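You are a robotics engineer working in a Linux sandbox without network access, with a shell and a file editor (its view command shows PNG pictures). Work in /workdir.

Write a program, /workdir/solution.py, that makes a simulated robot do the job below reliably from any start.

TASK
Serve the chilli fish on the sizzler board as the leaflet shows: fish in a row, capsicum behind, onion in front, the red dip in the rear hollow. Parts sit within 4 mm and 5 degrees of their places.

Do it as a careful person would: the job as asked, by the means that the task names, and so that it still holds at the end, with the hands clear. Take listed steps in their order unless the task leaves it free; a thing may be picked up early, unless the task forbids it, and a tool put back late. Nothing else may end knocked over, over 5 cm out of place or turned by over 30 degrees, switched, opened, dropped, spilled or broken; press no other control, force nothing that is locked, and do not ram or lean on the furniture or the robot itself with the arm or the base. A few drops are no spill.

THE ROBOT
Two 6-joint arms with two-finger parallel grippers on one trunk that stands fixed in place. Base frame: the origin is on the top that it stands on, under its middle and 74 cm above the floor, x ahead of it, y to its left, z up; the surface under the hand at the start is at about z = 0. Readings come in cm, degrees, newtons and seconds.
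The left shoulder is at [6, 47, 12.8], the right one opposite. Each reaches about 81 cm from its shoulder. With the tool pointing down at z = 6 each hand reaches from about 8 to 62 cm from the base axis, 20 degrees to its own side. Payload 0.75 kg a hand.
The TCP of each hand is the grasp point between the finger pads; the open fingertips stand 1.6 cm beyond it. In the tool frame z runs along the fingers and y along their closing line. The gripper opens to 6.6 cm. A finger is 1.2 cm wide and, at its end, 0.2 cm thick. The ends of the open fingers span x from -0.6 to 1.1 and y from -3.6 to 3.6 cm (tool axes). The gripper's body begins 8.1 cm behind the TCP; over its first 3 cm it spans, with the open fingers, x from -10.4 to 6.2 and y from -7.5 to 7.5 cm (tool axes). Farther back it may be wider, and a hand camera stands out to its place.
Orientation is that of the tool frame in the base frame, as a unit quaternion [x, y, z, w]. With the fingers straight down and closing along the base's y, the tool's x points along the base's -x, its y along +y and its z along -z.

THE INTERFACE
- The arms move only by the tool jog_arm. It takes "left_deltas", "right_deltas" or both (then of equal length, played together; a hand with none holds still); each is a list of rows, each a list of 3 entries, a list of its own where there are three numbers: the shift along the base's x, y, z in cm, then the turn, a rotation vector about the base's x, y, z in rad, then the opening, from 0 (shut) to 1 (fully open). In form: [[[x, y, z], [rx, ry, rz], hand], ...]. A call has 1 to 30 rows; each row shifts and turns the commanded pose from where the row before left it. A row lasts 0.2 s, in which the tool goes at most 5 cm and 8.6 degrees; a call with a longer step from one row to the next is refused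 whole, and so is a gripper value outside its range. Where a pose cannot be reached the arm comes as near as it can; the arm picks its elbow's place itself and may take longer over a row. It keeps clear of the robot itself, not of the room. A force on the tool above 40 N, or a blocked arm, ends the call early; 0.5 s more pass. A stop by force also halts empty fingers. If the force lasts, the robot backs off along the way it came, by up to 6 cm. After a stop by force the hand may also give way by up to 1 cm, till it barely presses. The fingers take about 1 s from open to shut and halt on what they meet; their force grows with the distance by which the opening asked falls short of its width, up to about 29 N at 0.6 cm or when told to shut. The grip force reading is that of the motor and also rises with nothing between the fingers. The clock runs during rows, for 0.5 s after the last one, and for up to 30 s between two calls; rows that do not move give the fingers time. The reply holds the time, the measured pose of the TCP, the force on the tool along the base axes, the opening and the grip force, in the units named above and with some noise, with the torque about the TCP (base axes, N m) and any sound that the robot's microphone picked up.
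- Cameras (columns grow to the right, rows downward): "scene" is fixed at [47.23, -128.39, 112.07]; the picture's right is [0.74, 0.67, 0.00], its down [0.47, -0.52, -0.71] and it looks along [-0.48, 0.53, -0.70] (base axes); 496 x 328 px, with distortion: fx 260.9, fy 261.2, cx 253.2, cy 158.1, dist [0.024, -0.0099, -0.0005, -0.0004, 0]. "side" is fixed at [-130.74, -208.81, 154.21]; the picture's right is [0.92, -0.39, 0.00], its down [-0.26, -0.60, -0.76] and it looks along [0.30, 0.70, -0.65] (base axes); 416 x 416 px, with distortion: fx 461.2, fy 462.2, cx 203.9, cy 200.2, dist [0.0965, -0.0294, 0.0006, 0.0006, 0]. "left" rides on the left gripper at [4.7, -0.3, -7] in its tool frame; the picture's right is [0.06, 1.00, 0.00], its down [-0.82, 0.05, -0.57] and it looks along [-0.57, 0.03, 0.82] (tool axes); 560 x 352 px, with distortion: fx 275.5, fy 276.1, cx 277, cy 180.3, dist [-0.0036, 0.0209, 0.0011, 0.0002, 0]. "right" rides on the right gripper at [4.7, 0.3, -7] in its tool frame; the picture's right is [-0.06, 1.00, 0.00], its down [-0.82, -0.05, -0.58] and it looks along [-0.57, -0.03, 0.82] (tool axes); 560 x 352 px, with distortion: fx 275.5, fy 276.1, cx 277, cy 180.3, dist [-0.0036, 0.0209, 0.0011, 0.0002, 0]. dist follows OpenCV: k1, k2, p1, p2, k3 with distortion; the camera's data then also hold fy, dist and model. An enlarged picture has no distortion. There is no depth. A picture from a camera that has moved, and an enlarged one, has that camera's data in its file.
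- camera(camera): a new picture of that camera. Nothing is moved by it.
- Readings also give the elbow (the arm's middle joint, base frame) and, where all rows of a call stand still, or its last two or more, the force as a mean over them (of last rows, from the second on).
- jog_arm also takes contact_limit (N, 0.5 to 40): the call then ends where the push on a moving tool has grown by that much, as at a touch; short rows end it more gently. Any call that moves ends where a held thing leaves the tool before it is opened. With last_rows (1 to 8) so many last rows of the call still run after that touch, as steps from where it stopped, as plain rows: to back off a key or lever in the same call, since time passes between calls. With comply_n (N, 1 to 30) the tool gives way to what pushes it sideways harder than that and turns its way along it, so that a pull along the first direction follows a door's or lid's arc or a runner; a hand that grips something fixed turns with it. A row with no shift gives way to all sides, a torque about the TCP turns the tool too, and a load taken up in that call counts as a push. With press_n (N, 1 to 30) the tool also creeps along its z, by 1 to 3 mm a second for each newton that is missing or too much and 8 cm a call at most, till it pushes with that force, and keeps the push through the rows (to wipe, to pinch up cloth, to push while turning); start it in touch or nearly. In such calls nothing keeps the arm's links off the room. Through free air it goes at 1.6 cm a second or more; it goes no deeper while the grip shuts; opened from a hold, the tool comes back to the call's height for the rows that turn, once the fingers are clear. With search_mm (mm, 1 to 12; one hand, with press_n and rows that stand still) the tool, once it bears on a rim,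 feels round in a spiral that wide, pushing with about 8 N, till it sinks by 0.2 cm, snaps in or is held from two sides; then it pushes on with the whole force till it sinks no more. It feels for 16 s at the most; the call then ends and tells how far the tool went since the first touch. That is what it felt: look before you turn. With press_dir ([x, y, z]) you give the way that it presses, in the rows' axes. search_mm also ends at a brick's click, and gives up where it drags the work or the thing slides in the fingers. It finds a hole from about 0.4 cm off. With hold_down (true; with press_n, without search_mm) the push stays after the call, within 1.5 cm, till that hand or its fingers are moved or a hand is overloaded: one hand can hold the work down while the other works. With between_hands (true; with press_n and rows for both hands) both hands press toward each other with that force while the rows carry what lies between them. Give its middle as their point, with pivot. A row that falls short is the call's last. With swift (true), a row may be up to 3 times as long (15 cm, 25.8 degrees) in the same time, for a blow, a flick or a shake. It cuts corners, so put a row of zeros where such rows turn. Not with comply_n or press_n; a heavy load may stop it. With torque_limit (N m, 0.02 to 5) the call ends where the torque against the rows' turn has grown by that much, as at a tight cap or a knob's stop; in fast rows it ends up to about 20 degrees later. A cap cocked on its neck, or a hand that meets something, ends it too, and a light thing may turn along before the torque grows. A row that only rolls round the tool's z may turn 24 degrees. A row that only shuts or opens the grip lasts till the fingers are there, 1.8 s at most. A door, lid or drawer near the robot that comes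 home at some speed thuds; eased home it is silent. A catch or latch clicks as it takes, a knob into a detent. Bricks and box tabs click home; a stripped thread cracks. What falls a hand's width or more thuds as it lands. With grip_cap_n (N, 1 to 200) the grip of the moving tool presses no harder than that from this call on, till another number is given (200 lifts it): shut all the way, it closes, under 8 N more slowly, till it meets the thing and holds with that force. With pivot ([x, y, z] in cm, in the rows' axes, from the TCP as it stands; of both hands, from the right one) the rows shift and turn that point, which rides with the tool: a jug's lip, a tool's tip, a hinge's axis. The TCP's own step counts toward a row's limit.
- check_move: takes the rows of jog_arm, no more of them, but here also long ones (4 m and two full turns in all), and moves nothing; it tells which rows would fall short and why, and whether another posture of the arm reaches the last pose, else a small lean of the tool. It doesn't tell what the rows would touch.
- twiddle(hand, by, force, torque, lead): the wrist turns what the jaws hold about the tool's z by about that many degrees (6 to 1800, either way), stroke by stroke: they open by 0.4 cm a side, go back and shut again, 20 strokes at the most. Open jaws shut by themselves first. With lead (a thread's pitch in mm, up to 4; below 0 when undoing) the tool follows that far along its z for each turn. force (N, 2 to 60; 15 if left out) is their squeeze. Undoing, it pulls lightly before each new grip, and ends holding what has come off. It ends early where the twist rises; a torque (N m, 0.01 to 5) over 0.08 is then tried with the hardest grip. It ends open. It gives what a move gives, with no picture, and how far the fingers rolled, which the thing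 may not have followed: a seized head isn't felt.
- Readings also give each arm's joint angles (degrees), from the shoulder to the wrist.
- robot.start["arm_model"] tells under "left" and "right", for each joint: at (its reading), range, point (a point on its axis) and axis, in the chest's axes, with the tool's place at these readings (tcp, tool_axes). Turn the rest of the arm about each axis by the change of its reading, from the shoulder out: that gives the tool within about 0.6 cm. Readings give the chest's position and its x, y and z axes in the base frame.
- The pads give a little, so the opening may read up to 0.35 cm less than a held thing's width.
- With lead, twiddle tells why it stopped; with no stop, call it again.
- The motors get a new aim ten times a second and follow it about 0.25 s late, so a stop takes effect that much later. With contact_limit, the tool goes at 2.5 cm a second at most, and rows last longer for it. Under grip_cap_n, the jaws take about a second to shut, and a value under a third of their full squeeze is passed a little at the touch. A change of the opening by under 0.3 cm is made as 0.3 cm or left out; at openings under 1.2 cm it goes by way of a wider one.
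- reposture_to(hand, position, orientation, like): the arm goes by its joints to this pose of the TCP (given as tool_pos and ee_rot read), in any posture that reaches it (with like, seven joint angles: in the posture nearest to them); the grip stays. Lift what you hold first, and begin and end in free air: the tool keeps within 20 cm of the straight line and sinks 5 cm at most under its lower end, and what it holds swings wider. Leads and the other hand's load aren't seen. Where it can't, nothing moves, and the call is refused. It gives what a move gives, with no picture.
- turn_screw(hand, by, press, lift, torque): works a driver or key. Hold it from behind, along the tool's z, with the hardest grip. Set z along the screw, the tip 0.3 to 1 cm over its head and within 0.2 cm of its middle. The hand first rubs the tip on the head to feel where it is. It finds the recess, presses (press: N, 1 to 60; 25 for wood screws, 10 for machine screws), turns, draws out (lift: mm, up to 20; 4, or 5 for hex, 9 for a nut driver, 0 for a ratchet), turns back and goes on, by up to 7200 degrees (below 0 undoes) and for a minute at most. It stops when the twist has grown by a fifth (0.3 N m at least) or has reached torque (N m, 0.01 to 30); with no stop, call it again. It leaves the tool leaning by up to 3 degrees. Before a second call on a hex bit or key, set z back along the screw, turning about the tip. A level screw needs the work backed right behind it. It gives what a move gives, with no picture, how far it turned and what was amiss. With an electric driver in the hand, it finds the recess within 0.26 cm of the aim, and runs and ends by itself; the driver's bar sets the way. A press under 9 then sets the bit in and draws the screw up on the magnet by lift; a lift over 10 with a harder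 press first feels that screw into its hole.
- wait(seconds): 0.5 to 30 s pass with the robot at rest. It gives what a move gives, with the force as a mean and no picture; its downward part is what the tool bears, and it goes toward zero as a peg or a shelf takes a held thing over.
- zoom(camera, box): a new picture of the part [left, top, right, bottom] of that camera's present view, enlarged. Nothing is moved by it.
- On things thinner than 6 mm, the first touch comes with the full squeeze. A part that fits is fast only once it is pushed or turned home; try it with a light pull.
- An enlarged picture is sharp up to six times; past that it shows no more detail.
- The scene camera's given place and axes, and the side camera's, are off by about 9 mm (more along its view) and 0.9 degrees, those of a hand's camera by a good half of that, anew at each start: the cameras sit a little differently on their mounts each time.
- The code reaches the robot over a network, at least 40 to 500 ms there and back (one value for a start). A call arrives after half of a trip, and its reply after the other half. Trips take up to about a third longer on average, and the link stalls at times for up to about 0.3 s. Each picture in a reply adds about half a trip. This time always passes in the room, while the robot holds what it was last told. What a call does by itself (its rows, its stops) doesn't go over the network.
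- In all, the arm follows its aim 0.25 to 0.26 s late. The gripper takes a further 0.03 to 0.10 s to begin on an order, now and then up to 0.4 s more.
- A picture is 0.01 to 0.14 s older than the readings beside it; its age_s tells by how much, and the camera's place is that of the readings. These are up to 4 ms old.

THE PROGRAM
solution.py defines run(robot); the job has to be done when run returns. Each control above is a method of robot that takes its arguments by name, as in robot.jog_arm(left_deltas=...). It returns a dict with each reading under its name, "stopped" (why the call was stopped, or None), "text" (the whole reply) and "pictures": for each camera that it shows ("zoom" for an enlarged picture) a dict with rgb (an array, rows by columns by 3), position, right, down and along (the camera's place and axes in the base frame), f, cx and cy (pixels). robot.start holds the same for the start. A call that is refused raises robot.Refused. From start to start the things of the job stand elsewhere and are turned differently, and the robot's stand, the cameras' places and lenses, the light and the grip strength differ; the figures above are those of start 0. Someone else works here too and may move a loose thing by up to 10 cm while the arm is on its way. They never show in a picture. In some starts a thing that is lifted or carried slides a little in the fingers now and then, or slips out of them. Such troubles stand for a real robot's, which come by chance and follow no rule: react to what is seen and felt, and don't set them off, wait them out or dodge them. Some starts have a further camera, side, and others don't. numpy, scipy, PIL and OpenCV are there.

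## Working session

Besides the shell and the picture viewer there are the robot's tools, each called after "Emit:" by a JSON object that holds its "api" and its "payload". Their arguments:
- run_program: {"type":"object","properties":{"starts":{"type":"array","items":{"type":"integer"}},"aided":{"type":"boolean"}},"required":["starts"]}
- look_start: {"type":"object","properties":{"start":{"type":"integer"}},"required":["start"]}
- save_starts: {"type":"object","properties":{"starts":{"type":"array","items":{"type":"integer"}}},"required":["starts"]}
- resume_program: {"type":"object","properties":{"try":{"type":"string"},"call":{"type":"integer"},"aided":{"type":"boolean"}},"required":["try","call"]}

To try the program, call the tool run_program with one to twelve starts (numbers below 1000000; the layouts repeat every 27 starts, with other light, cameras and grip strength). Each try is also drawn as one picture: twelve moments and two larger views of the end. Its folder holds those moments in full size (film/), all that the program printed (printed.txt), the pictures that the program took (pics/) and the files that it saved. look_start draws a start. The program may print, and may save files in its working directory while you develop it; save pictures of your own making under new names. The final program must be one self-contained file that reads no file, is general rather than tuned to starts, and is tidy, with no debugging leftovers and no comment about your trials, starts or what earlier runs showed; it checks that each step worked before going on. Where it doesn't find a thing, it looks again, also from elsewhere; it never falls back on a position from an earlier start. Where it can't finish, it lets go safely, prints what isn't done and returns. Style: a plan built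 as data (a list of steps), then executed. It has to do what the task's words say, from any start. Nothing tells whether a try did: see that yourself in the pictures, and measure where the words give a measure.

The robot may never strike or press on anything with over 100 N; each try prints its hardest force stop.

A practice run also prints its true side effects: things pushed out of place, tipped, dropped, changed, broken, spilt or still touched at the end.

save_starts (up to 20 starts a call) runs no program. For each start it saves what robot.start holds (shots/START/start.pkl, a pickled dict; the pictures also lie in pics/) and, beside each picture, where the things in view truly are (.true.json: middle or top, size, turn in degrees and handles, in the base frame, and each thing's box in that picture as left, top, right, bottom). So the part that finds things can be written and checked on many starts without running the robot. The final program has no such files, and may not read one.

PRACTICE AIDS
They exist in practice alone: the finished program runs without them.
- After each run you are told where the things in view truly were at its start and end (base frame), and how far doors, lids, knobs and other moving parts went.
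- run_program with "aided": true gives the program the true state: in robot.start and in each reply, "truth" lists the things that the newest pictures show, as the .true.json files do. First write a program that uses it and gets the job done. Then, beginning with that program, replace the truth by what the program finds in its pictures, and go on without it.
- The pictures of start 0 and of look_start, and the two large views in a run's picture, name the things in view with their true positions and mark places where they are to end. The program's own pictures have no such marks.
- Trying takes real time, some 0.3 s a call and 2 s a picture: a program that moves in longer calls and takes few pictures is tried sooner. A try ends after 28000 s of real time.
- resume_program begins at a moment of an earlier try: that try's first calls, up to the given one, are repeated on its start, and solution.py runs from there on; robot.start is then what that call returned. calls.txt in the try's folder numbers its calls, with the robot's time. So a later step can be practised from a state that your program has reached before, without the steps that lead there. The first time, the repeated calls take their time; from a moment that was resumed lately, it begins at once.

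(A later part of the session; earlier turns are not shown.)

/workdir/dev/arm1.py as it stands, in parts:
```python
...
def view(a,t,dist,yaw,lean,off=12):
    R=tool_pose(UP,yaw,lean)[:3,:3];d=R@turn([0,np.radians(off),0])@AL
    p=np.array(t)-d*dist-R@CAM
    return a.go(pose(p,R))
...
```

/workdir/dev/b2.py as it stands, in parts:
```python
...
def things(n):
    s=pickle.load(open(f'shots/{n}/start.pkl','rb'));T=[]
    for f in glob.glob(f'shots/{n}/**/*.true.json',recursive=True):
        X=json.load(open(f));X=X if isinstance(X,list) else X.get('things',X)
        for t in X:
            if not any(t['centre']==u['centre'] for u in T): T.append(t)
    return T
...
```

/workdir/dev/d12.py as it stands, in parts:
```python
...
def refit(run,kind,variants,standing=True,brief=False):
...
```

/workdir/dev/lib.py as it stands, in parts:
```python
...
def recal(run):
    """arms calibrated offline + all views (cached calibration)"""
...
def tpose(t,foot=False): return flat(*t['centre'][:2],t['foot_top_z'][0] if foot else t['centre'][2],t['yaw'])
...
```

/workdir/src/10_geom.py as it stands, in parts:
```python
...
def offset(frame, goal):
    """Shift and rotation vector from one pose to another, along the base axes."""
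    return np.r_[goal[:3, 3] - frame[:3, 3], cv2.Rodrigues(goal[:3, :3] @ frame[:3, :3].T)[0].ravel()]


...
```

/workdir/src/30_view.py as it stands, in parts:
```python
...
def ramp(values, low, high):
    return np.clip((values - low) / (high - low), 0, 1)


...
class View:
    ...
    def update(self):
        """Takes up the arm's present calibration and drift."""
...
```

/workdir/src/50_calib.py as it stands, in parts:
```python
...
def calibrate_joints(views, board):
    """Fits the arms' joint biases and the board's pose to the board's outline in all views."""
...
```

View /workdir/pics/m.png

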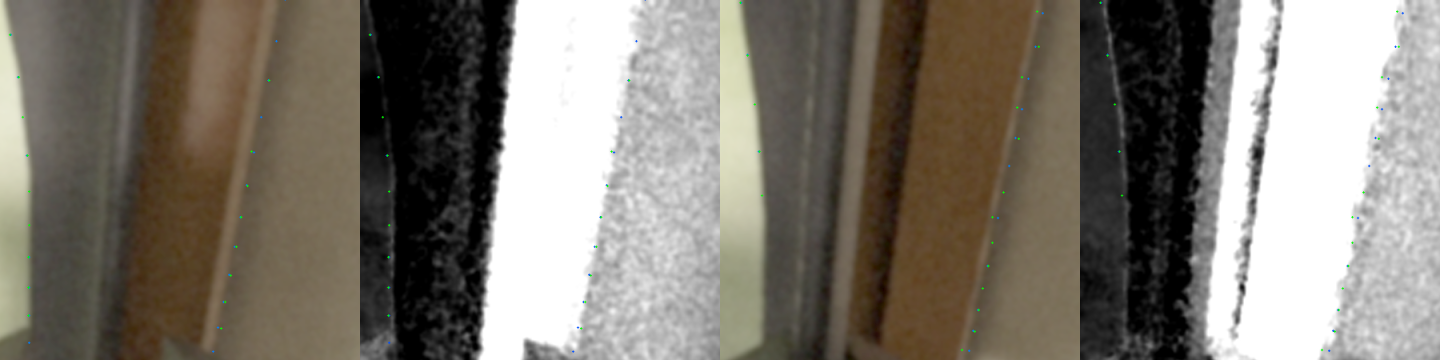

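```bash
cd /workdir; cat > dev/d18.py <<'E'
from d12 import *
def wood(span,gain):
    def f(view):
        lit = (view.hidden < 0.5) & (view.light > np.log(50)) & (view.light < np.log(245)) & (np.abs(view.pink) < 0.2)
        pale = np.clip(np.percentile(view.warm[lit], 12), 0.1, 0.5) if lit.sum() > 500 else 0.3
        return ramp(view.warm, pale, pale + span) * ramp(view.pink, -0.3, -0.15)*gain
    return f
if __name__=='__main__':
    np.set_printoptions(precision=2)
    refit('runs/014_start25','board',{'old':(wood(.45,1),0),'a':(wood(.8,1.5),0),'b':(wood(1.3,2.5),0)})
E
python3 dev/d18.py 2>&1 | awk 'NR%3==1 || /old/' | tail -30; sed -n 1,30p dev/c7.py
```

```text
73 | 0.90 [0. 0. 0.] 0.0 | 0.90 [-0.2  -0.1  -0.08] 0.2 | 0.70 [-0.19 -0.29 -0.43] 0.4 
84 | 0.94 [-0.  0. -0.] 0.0 | 0.98 [-0.01  0.03 -0.07] 0.1 | 0.98 [-0.01  0.03 -0.07] 0.1 
93 | 0.72 [0. 0. 0.] 0.0 | 0.94 [-0.17  0.01  0.  ] -0.3 | 0.94 [-0.17  0.01  0.  ] -0.2 
107 | 0.81 [0. 0. 0.] 0.0 | 0.91 [-0.2  -0.01 -0.08] 0.0 | 0.70 [-0.2   0.01 -0.46] 0.0 
118 | 0.73 [0. 0. 0.] 0.0 | 0.96 [-0.18 -0.02 -0.04] 0.5 | 0.96 [-0.19 -0.02 -0.04] 0.5 
130 | 0.90 [0. 0. 0.] 0.0 | 0.96 [-0.14 -0.06 -0.07] 0.1 | 0.96 [-0.15 -0.06 -0.07] 0.1 
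141 | 0.85 [0. 0. 0.] 0.0 | 0.84 [-0.05 -0.04 -0.03] -0.3 | 0.73 [-0.04 -0.22 -0.36] -0.2 
155 | 0.92 [0. 0. 0.] 0.0 | 0.95 [-0.03 -0.05 -0.02] 0.3 | 0.71 [-0.01 -0.13 -0.41] 0.4 
167 | 0.95 [-0.  0. -0.] 0.0 | 0.98 [-0.02  0.04 -0.08] 0.2 | 0.98 [-0.02  0.04 -0.08] 0.2 
176 | 0.93 [0. 0. 0.] 0.0 | 0.93 [-0.03 -0.   -0.  ] 0.0 | 0.94 [-0.03 -0.   -0.  ] 0.0 
187 | 0.79 [0. 0. 0.] 0.0 | 0.89 [-0.12 -0.01 -0.06] 0.0 | 0.70 [-0.15  0.14 -0.47] -0.2 
197 | 0.85 [0. 0. 0.] 0.0 | 0.96 [-0.22  0.   -0.07] -0.1 | 0.91 [-0.22  0.03 -0.37] -0.1 
885 | 0.87 [ 0. -0. -0.] 0.0 | 0.86 [ 0.03 -0.    0.01] -0.1 | 0.86 [ 0.03 -0.01  0.  ] -0.1 
901 | 0.61 [0. 0. 0.] 0.0 | 0.57 [-0.02  0.07 -0.04] 0.2 | 0.57 [-0.02  0.07 -0.04] 0.2 
944 | 0.96 [-0. -0.  0.] 0.0 | 0.68 [ 0.01  0.01 -0.09] -0.1 | 0.68 [ 0.01  0.01 -0.09] -0.1 
{'old': np.float64(0.86), 'a': np.float64(0.91), 'b': np.float64(0.82)}
from lib import *
import lib
from b2 import things
lib.note=lambda *a:N.append(' '.join(map(str,a)))
for n in (7,8,16,18,21,24,26,9):
    N=[];log,arms,V,b=recal(f'runs/013_start{n}')
    T=things(n);tb=[tt for tt in T if 'board' in tt['name']][0];W=flat(*b[:2,3],0,yaw_of(b))@inverse(tpose(tb,True))
    t0=time.time();S=Scene([v for v in V if v.tag in('survey','calib')]);print('START',n,'%.1fs'%(time.time()-t0),S.missing(),len(S.fixtures[1]))
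    s=''
    for t in S.things:
        C=[W@tpose(u,True) for u in T if t.kind.name in u['name']]
        if not C: continue
        e=min((offset(c,t.frame) for c in C),key=lambda e:np.hypot(*e[:2]));a=np.degrees(e[5]) if t.kind.turns==1 else 0
        if np.hypot(*e[:2])>.35 or abs(e[2])>.05 or abs(a)>3: s+=' %s %s %.0f;'%(t.kind.name,e[:3],a)
    print('  ',s)
    print('  ',[l for l in N if l.startswith('bowl')],len(N),'min share',sorted((max(eval(l[l.index("['"):])),l.split()[1]) for l in N if l.startswith('find'))[:3])
```

```bash
cd /workdir; cat > dev/d19.py <<'E'
from d18 import *
def soft(span,gain):
    def f(view):
        lit = (view.hidden < 0.5) & (view.light > np.log(50)) & (view.light < np.log(245)) & (np.abs(view.pink) < 0.2)
        pale = np.clip(np.percentile(view.warm[lit], 12), 0.1, 0.5) if lit.sum() > 500 else 0.3
        return np.tanh(np.maximum(view.warm-pale,0)/span) * ramp(view.pink, -0.3, -0.15)*gain
    return f
VAR={'old':wood(.45,1),'a':wood(.8,1.5),'c':soft(.45,1.2),'d':soft(.6,1.5)}
if len(sys.argv)>1:
  refit('runs/014_start25','board',{k:(f,0) for k,f in VAR.items()})
else:
  from b2 import things
  for n in (7,8,16,18,21,24,26,9):
    log,arms,V,b=recal(f'runs/013_start{n}');C=[v for v in V if v.tag in('survey','calib')];tb=tpose([t for t in things(n) if 'board' in t['name']][0],True);s='%2d'%n
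    for k,f in VAR.items():
        for a in arms.values(): a.bias=np.zeros(6)
        for v in C: v.update();v.maps['wood']=np.float32(f(v))
        B,sh=calibrate_joints(C,b);sh=np.array(sh);o=offset(tb,B);s+=' | %.2f %s %.1f'%(np.median(sh),o[:2],np.degrees(o[5]))
    print(s)
E
python3 dev/d19.py x 2>&1 | grep -E '^(73|84|93|118|197|901|944|\{)' | cut -c1-200; python3 dev/d19.py 2>&1 | tail -8
```

```text
73 | 0.90 [0. 0. 0.] 0.0 | 0.90 [-0.203 -0.099 -0.078] 0.2 | 0.89 [-0.165 -0.074 -0.043] 0.5 | 0.90 [-0.177 -0.078 -0.057] 0.4 
84 | 0.94 [-0.  0. -0.] 0.0 | 0.98 [-0.014  0.025 -0.074] 0.1 | 0.98 [-0.004  0.007  0.027] 0.1 | 0.98 [-0.009  0.005 -0.007] 0.1 
93 | 0.72 [0. 0. 0.] 0.0 | 0.94 [-0.168  0.007  0.002] -0.3 | 0.76 [-0.042 -0.025 -0.001] 0.5 | 0.74 [-0.069 -0.021 -0.001] 0.4 
118 | 0.73 [0. 0. 0.] 0.0 | 0.96 [-0.183 -0.022 -0.043] 0.5 | 0.67 [-0.035 -0.061  0.029] 1.3 | 0.91 [-0.159 -0.027 -0.017] 0.6 
197 | 0.85 [0. 0. 0.] 0.0 | 0.96 [-0.219  0.002 -0.068] -0.1 | 0.79 [ 0.02  -0.006  0.016] 0.1 | 0.78 [-0.118 -0.026 -0.02 ] 0.6 
901 | 0.61 [0.    0.002 0.   ] 0.0 | 0.57 [-0.024  0.071 -0.04 ] 0.2 | 0.69 [-0.007 -0.016  0.025] -0.0 | 0.63 [-0.003 -0.011  0.007] 0.0 
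944 | 0.96 [-0.    -0.001  0.001] 0.0 | 0.68 [ 0.009  0.008 -0.088] -0.1 | 0.97 [-0.009 -0.002  0.002] -0.0 | 0.97 [-0.002  0.01  -0.007] -0.0 
{'old': np.float64(0.86), 'a': np.float64(0.91), 'c': np.float64(0.89), 'd': np.float64(0.91)}
 7 | 0.99 [-0.21   0.121] -0.1 | 1.00 [0.026 0.111] -0.1 | 1.00 [-0.205  0.101] -0.1 | 1.00 [-0.124  0.104] -0.1
 8 | 1.00 [-0.314  0.16 ] 0.0 | 0.97 [-0.051  0.151] 0.0 | 0.99 [-0.298  0.149] 0.0 | 0.99 [-0.217  0.149] 0.0
16 | 0.98 [-0.367 -0.051] 0.2 | 0.97 [-0.14  -0.016] 0.1 | 0.98 [-0.371 -0.059] 0.2 | 0.98 [-0.292 -0.048] 0.2
18 | 0.97 [-0.635 -0.079] 0.5 | 1.00 [-0.461 -0.05 ] 0.6 | 0.97 [-0.642 -0.07 ] 0.5 | 0.98 [-0.579 -0.065] 0.6
21 | 0.98 [0.474 0.226] 0.2 | 1.00 [0.639 0.183] 0.2 | 0.98 [0.454 0.198] 0.2 | 0.99 [0.516 0.195] 0.2
24 | 0.99 [-0.638  0.002] 0.2 | 0.96 [-0.438  0.017] 0.2 | 0.99 [-0.652 -0.001] 0.2 | 0.99 [-0.583  0.001] 0.2
26 | 0.95 [ 0.255 -0.791] -0.9 | 0.94 [ 0.412 -0.779] -0.8 | 0.94 [ 0.23  -0.781] -0.9 | 0.95 [ 0.295 -0.783] -0.9
 9 | 0.91 [-0.038  0.03 ] -0.2 | 0.85 [0.209 0.008] -0.0 | 0.89 [ 0.004 -0.015] -0.2 | 0.90 [ 0.072 -0.009] -0.1
```

```bash
cd /workdir; wc -l src/*.py; cat dev/mk2.sh; cat src/10_geom.py src/20_arm.py
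```

```text
   98 src/10_geom.py
  180 src/20_arm.py
  174 src/30_view.py
  167 src/40_shapes.py
  101 src/45_sight.py
   68 src/50_calib.py
  124 src/55_kinds.py
  171 src/60_scene.py
   80 src/65_route.py
  305 src/70_work.py
   40 src/80_plan.py
 1508 total
#!/bin/bash
cd /workdir; cat src/[1-8]*.py dev/log.py dev/dbg.py $1 > solution.py; python3 -m py_compile solution.py
import collections
import copy

import cv2
import numpy as np
from scipy import ndimage
from scipy.spatial.transform import Rotation


# ------------------------------------------------------------------ geometry
# Poses are 4 x 4 matrices in cm; yaws are in degrees.

UP = np.array([0.0, 0.0, 1.0])
DOWN = np.diag([-1.0, 1.0, -1.0])


def turn(rotvec):
    return cv2.Rodrigues(np.asarray(rotvec, float))[0]


def rotvec_of(matrix):
    return Rotation.from_matrix(matrix[:3, :3]).as_rotvec()


def pose(position=(0, 0, 0), rotation=np.eye(3)):
    result = np.eye(4)
    result[:3, :3], result[:3, 3] = rotation, position
    return result


def flat(x=0.0, y=0.0, z=0.0, yaw=0.0):
    """The pose of something that stands level."""
    return pose((x, y, z), turn(UP * np.radians(yaw)))


def inverse(frame):
    return pose(-frame[:3, :3].T @ frame[:3, 3], frame[:3, :3].T)


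def place(frame, points):
    return np.asarray(points, float) @ frame[:3, :3].T + frame[:3, 3]


def moved(frames, shift):
    result = np.array(frames)
    result[..., :3, 3] += shift
    return result


def offset(frame, goal):
    """Shift and rotation vector from one pose to another, along the base axes."""
    return np.r_[goal[:3, 3] - frame[:3, 3], cv2.Rodrigues(goal[:3, :3] @ frame[:3, :3].T)[0].ravel()]


def apart(first, second):
    """The level distance between two poses."""
    return np.linalg.norm(first[:2, 3] - second[:2, 3])


def shifted(frame, step):
    """A pose moved by a shift and a rotation vector about its origin, both along the base axes."""
    return pose(frame[:3, 3] + step[:3], turn(step[3:]) @ frame[:3, :3])


def yaw_of(frame):
    return np.degrees(np.arctan2(frame[1, 0] - frame[0, 1], frame[0, 0] + frame[1, 1]))


def tilt_of(frame):
    return np.degrees(np.arccos(np.clip(frame[2, 2], -1, 1)))


def levelled(frame, pivot):
    """A pose set level by turning it about one of its points."""
    return flat(*place(frame, pivot), yaw_of(frame)) @ pose(-np.asarray(pivot, float))


def wrap(angle, period=360.0):
    return (angle + period / 2) % period - period / 2


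def unit(vectors):
    return vectors / (np.linalg.norm(vectors, axis=-1, keepdims=True) + 1e-12)


def angle_between(first, second):
    return np.degrees(np.arccos(np.clip((unit(first) * unit(second)).sum(-1), -1, 1)))


def at_height(points, z):
    return np.c_[points, np.zeros(len(points)) + z]


def tool_pose(position, yaw=0.0, lean=0.0):
    """Fingers down, the camera looking toward yaw; lean tips the fingers that way."""
    return pose(position, turn(UP * np.radians(yaw)) @ turn([0, -np.radians(lean), 0]) @ DOWN)


# ------------------------------------------------------------------ the arms

JOINTS = [0, 1, 3, 4, 5, 6]
FULL_GAP = 6.6
FULL_SPAN = 59.3
STILL = [[0, 0, 0], [0, 0, 0]]


class Trouble(Exception):
    """A step did not work; the message says why."""


def camera_pose(picture):
    axes = np.transpose([picture["right"], picture["down"], picture["along"]])
    return pose(picture["position"], Rotation.from_matrix(axes).as_matrix())


class Arm:
    """One arm. Its pose follows from the readings, the calibrated joint bias and the drift seen on the spot."""

    def __init__(self, robot, side):
        self.robot, self.side = robot, side
        self.sign = 1 if side == "left" else -1
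        model = robot.start["arm_model"][side]
        chest = np.array(robot.start["chest position"], float)
        self.rest = np.radians(model["at"])[JOINTS]
        self.range = np.radians(model["range"])[JOINTS]
        self.points = np.array(model["point"])[JOINTS] + chest
        self.axes = unit(np.array(model["axis"], float)[JOINTS])
        self.tool = pose(model["tcp"] + chest, Rotation.from_matrix(np.transpose(model["tool_axes"])).as_matrix())
        self.shoulder = self.points[1]
        self.upper, self.fore, self.hand = np.linalg.norm(
            np.diff([*self.points[[1, 2, 4]], self.tool[:3, 3]], axis=0), axis=1)
        self.bias = np.zeros(6)
        self.drift = np.eye(4)
        self.slack = np.zeros(6)
        self.grip = 1.0
        self.read(robot.start)
        self.given_mount = inverse(self.pose) @ camera_pose(robot.start["pictures"][side])
        self.mount = self.given_mount

    def forward(self, q):
        """The tool's pose, and a point and the axis of each joint."""
        frame, points, axes = np.eye(4), [], []
        for point, axis, angle in zip(self.points, self.axes, q - self.rest):
            points.append(frame[:3, :3] @ point + frame[:3, 3])
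            axes.append(frame[:3, :3] @ axis)
            rotation = turn(axis * angle)
            frame = frame @ pose(point - rotation @ point, rotation)
        return frame @ self.tool, np.array(points), np.array(axes)

    def solve(self, goal, q):
        """Joint angles for a pose, and whether they reach it within the joints' limits."""
        q = np.array(q, float)
        for _ in range(40):
            frame, points, axes = self.forward(q)
            error = offset(frame, goal) * [1, 1, 1, 20, 20, 20]
            if np.abs(error).max() < 1e-3:
                break
            jacobian = np.vstack([np.cross(axes, frame[:3, 3] - points).T, 20 * axes.T])
            step = np.linalg.solve(jacobian.T @ jacobian + 0.05 * np.eye(6), jacobian.T @ error)
            q += step * min(1, 0.3 / np.abs(step).max())
        return q, np.minimum(q - self.range[:, 0], self.range[:, 1] - q).min() > 0.01 and np.abs(error).max() < 0.03

    def behind(self, tools, distance):
        """The point that lies so far up the hand, seen from the shoulder."""
        return tools[..., :3, 3] - distance * tools[..., :3, 2] - self.shoulder

    def strain(self, tools):
        """How near poses are to the edge of the reach: 0 well inside, 1 at the edge, infinite beyond."""
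        wrist = self.behind(tools, self.hand)
        span = np.linalg.norm(wrist, axis=-1, keepdims=True)
        bend = np.arccos(np.clip((span ** 2 + self.fore ** 2 - self.upper ** 2) / (2 * span * self.fore), -1, 1))
        slope = np.arcsin(wrist[..., 2:] / span) - bend
        forearm = np.concatenate([unit(wrist[..., :2]) * np.cos(slope), np.sin(slope)], -1)
        pitch = angle_between(forearm, tools[..., :3, 2])
        roll = angle_between(np.cross(forearm, tools[..., :3, 2]), tools[..., :3, 1])
        near = 15.3 + 2.7 * np.minimum(1, 2 * np.sin(np.radians(roll)))
        body = np.linalg.norm(self.behind(tools, 9)[..., :2], axis=-1)
        worst = np.max([1 + (span[..., 0] - FULL_SPAN) / 5, 1 + (pitch - 119) / 14, 1 + (20 - pitch) / 15,
                        1 + (roll - 160) / 20, 1 + (near - body) / 3], axis=0)
        return np.where(worst > 1, np.inf, np.maximum(worst, 0) ** 2)

    def drawn_in(self, tool):
        """A pose moved toward the shoulder or away from it till the arm reaches it."""
        wrist, body = self.behind(tool, self.hand), self.behind(tool, 9)
        outward = max(18 - np.hypot(*body[:2]), 0) - max(np.linalg.norm(wrist) - FULL_SPAN, 0) * 1.1
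        return moved(tool, outward * unit(body * [1, 1, 0]))

    def bearing(self, tool, distance=0):
        x, y, _ = self.behind(tool, distance)
        return np.degrees(np.arctan2(y, x))

    def way(self, goal, step):
        """Poses along the straight way to a pose, turning the way round that the wrist can."""
        ends = self.pose, goal
        yaws = [yaw_of(tool @ pose(rotation=DOWN)) for tool in ends]
        yaws = [self.bearing(tool, self.hand) + wrap(yaw - self.bearing(tool, self.hand)) for tool, yaw in zip(ends, yaws)]
        leans = [rotvec_of(inverse(tool_pose(UP, yaw)) @ tool) for tool, yaw in zip(ends, yaws)]
        rolls = [yaw - self.bearing(tool) for tool, yaw in zip(ends, yaws)]
        spots = [tool[:3, 3] for tool in ends]
        angle = abs(yaws[1] - yaws[0]) + np.degrees(np.linalg.norm(leans[1] - leans[0]))
        count = int(np.ceil(max(np.linalg.norm(spots[1] - spots[0]) / step, angle / min(6.0, 3 * step), 1)))
        tools = []
        for share in np.arange(count + 1) / count:
            spot, roll, lean = (a + share * (b - a) for a, b in (spots, rolls, leans))
            tools.append(tool_pose(spot, roll + self.bearing(pose(spot))) @ pose(rotation=turn(lean)))
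        return tools

    def read(self, reply):
        side = self.side
        read = pose(reply[side + "_tool_pos"], Rotation.from_quat(reply[side + "_ee_rot"]).as_matrix())
        self.reading = self.solve(read, np.radians(reply[side + "_joint angles"])[JOINTS])[0]
        self.gap = reply[side + "_finger_gap"]
        self.force = np.array(reply[side + "_contact_force"])
        self.reply = reply

    @property
    def pose(self):
        return self.drift @ self.forward(self.reading + self.bias)[0]

    def send(self, rows, **options):
        reply = self.robot.jog_arm(**{self.side + "_deltas": rows}, **options)
        self.read(reply)
        return reply["stopped"]

    def dead_band(self, q):
        """By how much the command leads each joint in the middle of its dead band, and half that band's width."""
        reach = np.hypot(*(self.forward(q)[1][4] - self.shoulder)[:2])
        return (np.radians([0, -0.1 - 0.025 * reach, -0.45, 0, 0, 0]),
                np.radians([0.12, 0.18 + 0.02 * reach, 0.36, 0.06, 0.12, 0.14]))

    def follow(self, tools, rest=1):
        """Passes through poses, leading each joint by its friction, then stands still for some rows."""
        before, slack, run, rows = self.reading, self.slack, np.zeros(6), []
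        sag, band = self.dead_band(before)
        aim = self.forward(before + sag + slack * band)[0]
        for tool in tools:
            q, reached = self.solve(inverse(self.drift) @ tool, before + self.bias)
            if not reached:
                raise Trouble("a pose is out of the %s arm's reach" % self.side)
            q -= self.bias
            push = np.clip((q - before) / np.radians(0.08), -1, 1)
            slack = slack + np.abs(push) * (np.sign(push) - slack)
            run = np.where(run * push > -1e-9, run, 0) + q - before
            sag, band = self.dead_band(q)
            step = offset(aim, self.forward(q + sag + slack * band)[0])
            pieces = int(max(np.linalg.norm(step[:3]) / 4.8, np.linalg.norm(step[3:]) / 0.145)) + 1
            rows += [[list(step[:3] / pieces), list(step[3:] / pieces), self.grip]] * pieces
            aim, before = shifted(aim, step), q
        rows += [STILL + [self.grip]] * rest
        for first in range(0, len(rows), 30):
            stopped = self.send(rows[first:first + 30])
            if stopped:
                self.slack = np.ones(6) * [0, 1, 1, 0, 0, 0]
                raise Trouble("the %s arm was stopped (%s)" % (self.side, stopped))
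        excess = self.reading - before
        run = np.degrees(run + excess)
        self.slack = np.where((run * slack > 0.15) | (np.abs(run) > 1), np.sign(run), np.clip(slack - excess / band, -1, 1))

    def miss(self, goal):
        return np.abs(offset(self.pose, goal) * [1, 1, 1, 6, 6, 6]).max()

    def go(self, goal, step=3.0, within=1.0, tries=4):
        """Moves straight to a pose, by step cm a row, and goes on till it is within so many cm."""
        for _ in range(tries):
            self.follow(self.way(goal, step)[1:], 1 if within > 0.3 else 4)
            if self.miss(goal) < within:
                return
        if self.miss(goal) > within + 0.5:
            raise Trouble("the %s hand does not get where it should" % self.side)

    def set_gap(self, gap, **options):
        self.grip = float(np.clip(gap / FULL_GAP, 0, 1))
        self.send([STILL + [self.grip]] * 3, **options)

    def look(self):
        return View(self.robot.camera(camera=self.side)["pictures"][self.side], self)
```

```bash
cd /workdir; cat src/30_view.py src/40_shapes.py
```

```text
# ------------------------------------------------------------------ pictures

# One shut finger in the tool frame: up its outer edge, the tip's corners, up its inner edge.
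FINGER = np.array([[1.595, 1.715, -2.027], [0.916, 0.1, 1.473], [0.916, 0, 1.473],
                   [-0.073, 0, 1.473], [-2.318, 0.626, -4.527]])
KNUCKLE = np.array([[2.3, 0.15, -3.85], [2.3, 9.0, -3.85], [0.5, 9.0, -5.5], [0.5, 0.15, -5.5]])


def finger_points(points, gap, side):
    return (points + [0, gap / 2, 0]) * [1, side, 1]


def ramp(values, low, high):
    return np.clip((values - low) / (high - low), 0, 1)


def sample(image, pixels, outside=None):
    options = {"mode": "nearest"} if outside is None else {"cval": outside}
    return ndimage.map_coordinates(image, [pixels[..., 1], pixels[..., 0]], order=1, **options)


class View:
    """A hand camera's picture without distortion, with the camera's place and colour maps."""

    def __init__(self, picture, arm):
        self.arm, self.gap = arm, arm.gap
        self.focal, self.centre = picture["f"], np.array([picture["cx"], picture["cy"]])
        lens = np.array([[self.focal, 0, self.centre[0]], [0, picture.get("fy", self.focal), self.centre[1]], [0, 0, 1]])
        ideal = lens.copy()
        ideal[1, 1] = self.focal
        self.size = picture["rgb"].shape[1::-1]
        maps = cv2.initUndistortRectifyMap(lens, np.array(picture.get("dist", [0] * 5), float), None, ideal,
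                                           self.size, cv2.CV_32FC1)
        rgb = cv2.remap(np.ascontiguousarray(picture["rgb"]), *maps, cv2.INTER_LINEAR, borderMode=cv2.BORDER_REPLICATE)
        self.rgb = cv2.GaussianBlur(rgb.astype(np.float32), (0, 0), 0.8)
        red, green, blue = np.log(self.rgb + 8).transpose(2, 0, 1)
        self.warm = red - blue                                  # follows the colour of the light
        self.pink = red - green + 0.6 * (blue - green)          # hardly depends on it
        self.yellow = green - blue
        self.light = green
        self.reading = arm.solve(camera_pose(picture) @ inverse(arm.given_mount), arm.reading)[0]
        self.maps = {}
        self.update()

    def update(self):
        """Takes up the arm's present calibration and drift."""
        self.tool = self.arm.drift @ self.arm.forward(self.reading + self.arm.bias)[0]
        self.frame = self.tool @ self.arm.mount
        mask = np.zeros(self.size[::-1], np.uint8)
        for side in (1, -1):
            edge = self.project(place(self.tool, finger_points(FINGER, self.gap, side)))
            outline = [edge[1] + 9 * (edge[0] - edge[1]), *edge[1:4], edge[3] + 9 * (edge[4] - edge[3])]
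            cv2.fillPoly(mask, [np.int32(outline)], 1)
            cv2.fillPoly(mask, [np.int32(self.project(place(self.tool, finger_points(KNUCKLE, self.gap, side))))], 1)
        self.hidden = cv2.dilate(mask, np.ones((7, 7), np.uint8)).astype(np.float32)

    @property
    def eye(self):
        return self.frame[:3, 3]

    def local(self, points):
        return (points - self.eye) @ self.frame[:3, :3]

    def project(self, points):
        local = self.local(points)
        return local[..., :2] / np.maximum(local[..., 2:], 0.5) * self.focal + self.centre

    def ground(self, pixels, z):
        """Where the rays through pixels meet the level z."""
        flat_rays = (np.asarray(pixels, float) - self.centre) / self.focal
        rays = flat_rays @ self.frame[:3, :2].T + self.frame[:3, 2]
        return self.eye + rays * ((z - self.eye[2]) / np.minimum(rays[..., 2:], -0.02))

    def sees(self, points):
        return sample(self.hidden, self.project(points), 1) < 0.5

    def slope(self, points, normals):
        """How fast the pixels of points move along their normals as the points move."""
        local = self.local(points)
        depth = np.maximum(local[:, 2:], 0.5)
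        rates = np.c_[normals, -(normals * local[:, :2]).sum(1, keepdims=True) / depth] * self.focal / depth
        return rates @ self.frame[:3, :3].T

    def normals(self, points, tangents):
        """Unit vectors in the picture across an edge: outward, for an outline that runs anticlockwise."""
        along = unit(self.project(points + 0.01 * tangents) - self.project(points))
        return np.c_[-along[:, 1], along[:, 0]]

    def colour(self, name):
        if name not in self.maps:
            self.maps[name] = COLOURS[name](self).astype(np.float32)
        return self.maps[name]


def wood_map(view):
    """Warmer than the table top, which is what the palest part of a picture shows."""
    lit = (view.hidden < 0.5) & (view.light > np.log(50)) & (view.light < np.log(245)) & (np.abs(view.pink) < 0.2)
    pale = np.clip(np.percentile(view.warm[lit], 12), 0.1, 0.5) if lit.sum() > 500 else 0.3
    return ramp(view.warm, pale, pale + 0.45) * ramp(view.pink, -0.3, -0.15)


def closed(field, size=9):
    """Fills the streaks that highlights cut into a colour."""
    kernel = cv2.getStructuringElement(cv2.MORPH_ELLIPSE, (size, size))
    return cv2.morphologyEx(field, cv2.MORPH_CLOSE, kernel)


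def deep_map(view):
    """Much darker than what lies round it."""
    return ramp(closed(view.light, 61) - view.light, 0.4, 0.8)


def tray_map(view):
    """Less warm than what lies round it."""
    warm = np.clip(view.warm, -0.1, 0.6)
    return ramp(cv2.GaussianBlur(warm, (0, 0), 12) - cv2.GaussianBlur(warm, (0, 0), 1.5), -0.025, 0.025)


def band(values, low, high, soft=0.05):
    return ramp(values, low - soft, low + soft) * ramp(-values, -high - soft, -high + soft)


COLOURS = {
    # Maps that fall off sharply at a thing's edge.
    "wood": wood_map,
    "pale": lambda view: ramp(-cv2.GaussianBlur(view.warm, (0, 0), 1), -0.65, 0) * 5,
    "dark": lambda view: ramp(-view.rgb.max(2), -140, 0) * 1.5,
    "red": lambda view: closed(ramp(view.pink, 0.1, 0.42)),
    "purple": lambda view: closed(ramp(view.pink, 0.25, 0.7)),
    "green": lambda view: closed(ramp(view.yellow - view.warm, 0.05, 0.6)),
    "bright red": lambda view: ramp(view.pink, 0.5, 0.95),
    "flesh": lambda view: closed(view.yellow, 7) * 2,
    "leaf": lambda view: ramp(view.rgb[..., 1], 0, 200) * 1.5 * ramp(-view.pink, -0.15, 0.0),
    # Maps that tell the kinds of things apart.
    "is tray": tray_map,
    "is leaf": lambda view: band(view.pink, -0.7, -0.08, 0.03),
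    "is fish": lambda view: closed(ramp(view.pink, 0.25, 0.35) * ramp(view.yellow, 0.0, 0.1), 5),
    "is capsicum": lambda view: closed(ramp(-view.pink, 0.7, 0.9), 5),
    "is onion": lambda view: closed(ramp(view.pink, 0.35, 0.5) * ramp(-view.yellow, -0.05, 0.05), 5),
    "is chilli": lambda view: ramp(view.pink, 0.7, 0.85) * ramp(view.yellow, 0.0, 0.1),
    "is soy": lambda view: deep_map(view) * band(view.pink, 0.1, 0.45),
    "is lime": lambda view: closed(band(view.pink, -1.0, -0.12, 0.03), 5),
    "is handle": lambda view: deep_map(view) * band(view.pink, -0.15, 0.15),
    "is cloth": lambda view: ramp(view.yellow, 0.6, 0.8) * band(view.pink, -0.7, 0.2),
}


def find_edges(view, field, points, normals, reach, blocked=None):
    """Seeks where a map falls off along the normals. Gives which points are in view, which were found, and where."""
    pixels = view.project(points)
    steps = np.arange(-reach - 1, reach + 1.01, 0.5)
    lines = pixels[:, None] + steps[:, None] * normals[:, None]
    covered = sample(view.hidden if blocked is None else blocked, lines, 1) > 0.05
    fall = -np.gradient(sample(field, lines), axis=1) * 2
    fall[ndimage.maximum_filter1d(covered, 3, axis=1)] = 0
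    best = (fall * (1 - 0.5 * np.abs(steps) / (reach + 1))).argmax(1)
    rows = np.arange(len(best))
    peak = fall[rows, best]
    weights = np.clip(fall - 0.5 * peak[:, None], 0, None) * (np.abs(steps - steps[best, None]) < 3)
    shift = (weights * steps).sum(1) / (weights.sum(1) + 1e-9)
    near_cover = ndimage.maximum_filter1d(covered, 7, axis=1)
    visible = ~near_cover[:, len(steps) // 2]
    found = (peak > 0.06) & ~near_cover[rows, best] & (best > 0) & (best < len(steps) - 1)
    return visible, found, pixels + shift[:, None] * normals


def robust_step(jacobian, errors, scale, prior_errors, prior_sigma):
    """One Gauss-Newton step that discounts pixel errors beyond scale and keeps near a prior."""
    weights = 1 / (1 + (errors / scale) ** 2) / max(scale, 1.5) ** 2
    stiffness = 1 / np.asarray(prior_sigma, float) ** 2
    normal = jacobian.T @ (jacobian * weights[:, None]) + np.diag(stiffness)
    return -np.linalg.solve(normal, jacobian.T @ (weights * errors) + stiffness * prior_errors)


# ------------------------------------------------------------------ shapes
# Each shape's origin lies under its middle. outline() tells what a view should show of its edge:
# points of the shape, and their outward normals in the picture. Its fringe is by how many pixels
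# its colour reaches beyond that edge.

def table(text, columns):
    return np.array(text.split(), float).reshape(-1, columns) / 100


def circle(radius, count=48):
    angles = np.linspace(0, 2 * np.pi, count + 1)
    return radius * np.c_[np.cos(angles), np.sin(angles)]


def resample(polygon, spacing):
    """Evenly spaced points round a polygon, and their tangents."""
    closed = np.vstack([polygon, polygon[:1]])
    way = np.r_[0, np.cumsum(np.linalg.norm(np.diff(closed, axis=0), axis=1))]
    marks = np.arange(spacing / 2, way[-1], spacing)
    before, points, after = (np.transpose([np.interp((marks + shift) % way[-1], way, axis) for axis in closed.T])
                             for shift in (-0.1, 0, 0.1))
    return points, unit(after - before)


def rounded_box(length, width, radius):
    arcs = [circle(radius, 32)[8 * k:8 * k + 9] + [x * (length / 2 - radius), y * (width / 2 - radius)]
            for k, (x, y) in enumerate(((1, 1), (-1, 1), (-1, -1), (1, -1)))]
    return np.vstack(arcs)


def block(x, y, z):
    return np.stack(np.meshgrid(x, y, z), -1).reshape(-1, 3).astype(float)


def toward_eye(points, eye, z):
    """Where the lines from points to the eye pass the level z."""
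    return points + (eye - points) * ((z - points[:, 2:]) / (eye[2] - points[:, 2:]))


class Patch:
    """A level patch of one colour."""

    def __init__(self, polygon, z, colour, spacing=0.5, fringe=0.0):
        points, tangents = resample(polygon, spacing)
        self.points, self.tangents = at_height(points, z), at_height(tangents, 0)
        self.colour, self.fringe = colour, fringe

    def shown(self, eye):
        return self.points, self.tangents

    def outline(self, view, frame):
        points, tangents = self.shown(place(inverse(frame), view.eye))
        return points, view.normals(place(frame, points), tangents @ frame[:3, :3].T)


class Slab(Patch):
    """An upright slab: of a side that faces the camera, the lower edge bounds it."""

    def shown(self, eye):
        facing = ((eye - self.points) * np.cross(self.tangents, UP)).sum(1) > 0
        return self.points * np.where(facing[:, None], [1, 1, 0], 1), self.tangents


class Leaf(Patch):
    """The cabbage leaf, as far as the dish's wall lets it show."""

    def shown(self, eye):
        clear = (np.abs(toward_eye(self.points, eye, 2.0)[:, :2]) < [11.0, 6.6]).all(1)
        return self.points[clear], self.tangents[clear]


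class Dip(Patch):
    """The surface of a dip, as far as it shows through the mouth of its glass."""
    radius, level, top = 2.43, 2.5, 3.4

    def __init__(self, mouth, colour, fringe):
        super().__init__(circle(self.radius), self.level, colour, 0.3, fringe)
        self.mouth, self.rim = mouth, Patch(circle(mouth), self.top, colour, 0.3)

    def shown(self, eye):
        far = np.hypot(*toward_eye(self.points, eye, self.top)[:, :2].T) < self.mouth
        near = np.hypot(*toward_eye(self.rim.points, eye, self.level)[:, :2].T) < self.radius
        return np.r_[self.points[far], self.rim.points[near]], np.r_[self.tangents[far], self.rim.tangents[near]]


class Skin:
    """A curved surface of one colour: a grid whose rows run anticlockwise and follow each other upward."""

    def __init__(self, grid, colour, fringe):
        self.points, self.colour, self.fringe = np.reshape(grid, (-1, 3)), colour, fringe
        index = np.arange(len(self.points)).reshape(np.shape(grid)[:2])
        self.faces = np.stack([index[:-1, :-1], index[:-1, 1:], index[1:, 1:], index[1:, :-1]], -1).reshape(-1, 4)

    def outline(self, view, frame):
        pixels, count = np.clip(view.project(place(frame, self.points)), -2000, 2000), len(self.points)
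        first, second = (pixels[self.faces[:, k + 2]] - pixels[self.faces[:, k]] for k in (0, 1))
        faces = self.faces[first[:, 0] * second[:, 1] < first[:, 1] * second[:, 0]]
        mask = np.zeros(view.size[::-1], np.uint8)
        for corners in np.int32(np.round(pixels * 16))[faces]:
            cv2.fillConvexPoly(mask, corners, 1, shift=4)
        start, end = faces.ravel(), np.roll(faces, -1, 1).ravel()
        along = pixels[end] - pixels[start]
        normals = unit(along @ [[0, 1], [-1, 0]])
        keep = ~np.isin(start * count + end, end * count + start) & (np.linalg.norm(along, axis=1) > 0.5)
        keep &= sample(mask, (pixels[start] + pixels[end]) / 2 + 2 * normals, 0) == 0
        return (self.points[start[keep]] + self.points[end[keep]]) / 2, normals[keep]


# A fish piece's radii as shares of an ellipsoid's: 40 round each of 8 latitudes.
FISH_RADII = table("""
    113 120 123 132 138 130 122 120 117 111 104 102 100 101 104 109 115 117 115 114
    111 115 118 114 117 120 121 116 106 109 115 113 114 120 134 132 120 114 110 106
     97 107 112 114 128 125 116 112 104  98  95  95  92  95  98 100 101 101 100 100
     97  97  97 100 104 105 106 104  98  95  98 100 104 117 125 120 113 105 100  96
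     87  92  99 101 105 105 100  98  92  90  90  91  91  93  93  93  97  98  97  94
     89  88  88  90  94  99  98  99  91  88  90  93  97 120 123 106 103  99  93  90
     86  86  92  96  98  97  94  95  92  93  93  96  93  92  94  95  98 100  99 102
     96  90  91  89  98 106 104 103  96  90  92  93  95  99 104 101  95  93  91  87
     87  89  94 100 102 100 100 102 102 102  99  98  91  97 100 101 104 116 113 104
    102  94  94  93 100 114 118 114 108  96  98 100 104 106 103 102  98  95  92  87
     95 102 108 111 109 110 115 120 113 108 107 104  96 100 102 104 110 114 121 119
    103 100  99  99 101 107 110 110 110 104  99 102 109 113 111 105 102 100  98  96
    111 113 115 120 122 126 125 121 115 108 102  99  97 101 105 108 113 118 123 121
    111 109 107 106 104 102 103 103 105 106 102  99 102 107 109 107 109 109 109 110
    105 106 107 108 109 110 110 109 107 104 102 100  98  99 101 103 105 107 110 109
    106 104 103 102 101 100 100 101 102 102 101 100 101 102 103 102 103 104 104 105
""", 40)

LEAF_EDGE = table("""
     927 -309   918 -192   940 -117   974   83   984  205   959  244   891  303   884  323   882  373   869  394
     847  407   737  427   716  447   690  490   646  510   465  507   315  534   160  544  -176  540  -292  525
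    -431  494  -638  497  -667  487  -731  441  -860  427  -885  417  -899  398  -894  306  -942  243  -956  198
    -890 -172  -898 -209  -927 -272  -932 -307  -911 -341  -845 -383  -828 -447  -802 -470  -755 -478  -633 -471
    -595 -478  -518 -509  -463 -517  -152 -497   177 -504   406 -532   488 -533   545 -520   627 -486   731 -479
     776 -469   798 -448   804 -390   812 -376   900 -338
""", 2)


def fish_skin():
    latitudes = np.radians([-42, -28, -12, 4, 19, 33, 48, 66, 90])
    radii = np.pad(np.r_[FISH_RADII, np.full((1, 40), 0.95)], ((0, 0), (0, 1)), "wrap")
    sphere = np.array([at_height(circle(np.cos(angle), 40), np.sin(angle)) for angle in latitudes])
    return Skin(sphere * radii[..., None] * [2.3, 1.55, 1.22] + [0.04, 0.08, 1.22], "red", -1.0)


CHUNK_CORNERS = np.array([[-1.23, -0.93], [1.21, -1.23], [-1.905, 0.99], [1.905, 1.23]])


def chunk_skin(colour, fringe):
    """The skin of a vegetable chunk arches over its four corners."""
    narrow, wide = (np.linspace(*ends, 13) for ends in (CHUNK_CORNERS[:2], CHUNK_CORNERS[2:]))
    arch = 1.705 - 0.885 * np.linspace(-1, 1, 13) ** 2
    return Skin([at_height(row, arch) for row in np.linspace(narrow, wide, 8)], colour, fringe)


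def handle_skin():
    square = resample(np.array([[-20, -4], [20, -4], [20, 4], [-20, 4]]), 2)[0] / [20, 4]
    square = np.vstack([square, square[:1]])
    profile = (0.08, 0), (0, 0.2), (0, 1.22), (0.15, 1.42), (0.665, 1.42)
    return Skin([at_height(square * [4.335 - inset, 0.665 - inset] + [5.035, 0], z) for inset, z in profile],
                "dark", 1.5)


BOARD_SHAPE = Slab(rounded_box(36.6, 22.0, 1.3), 2.0, "wood")
BOWL_SHAPE = Patch(circle(1.0) * [2.7, 1.9] + [-6.7, 0], 1.0, "light")
```

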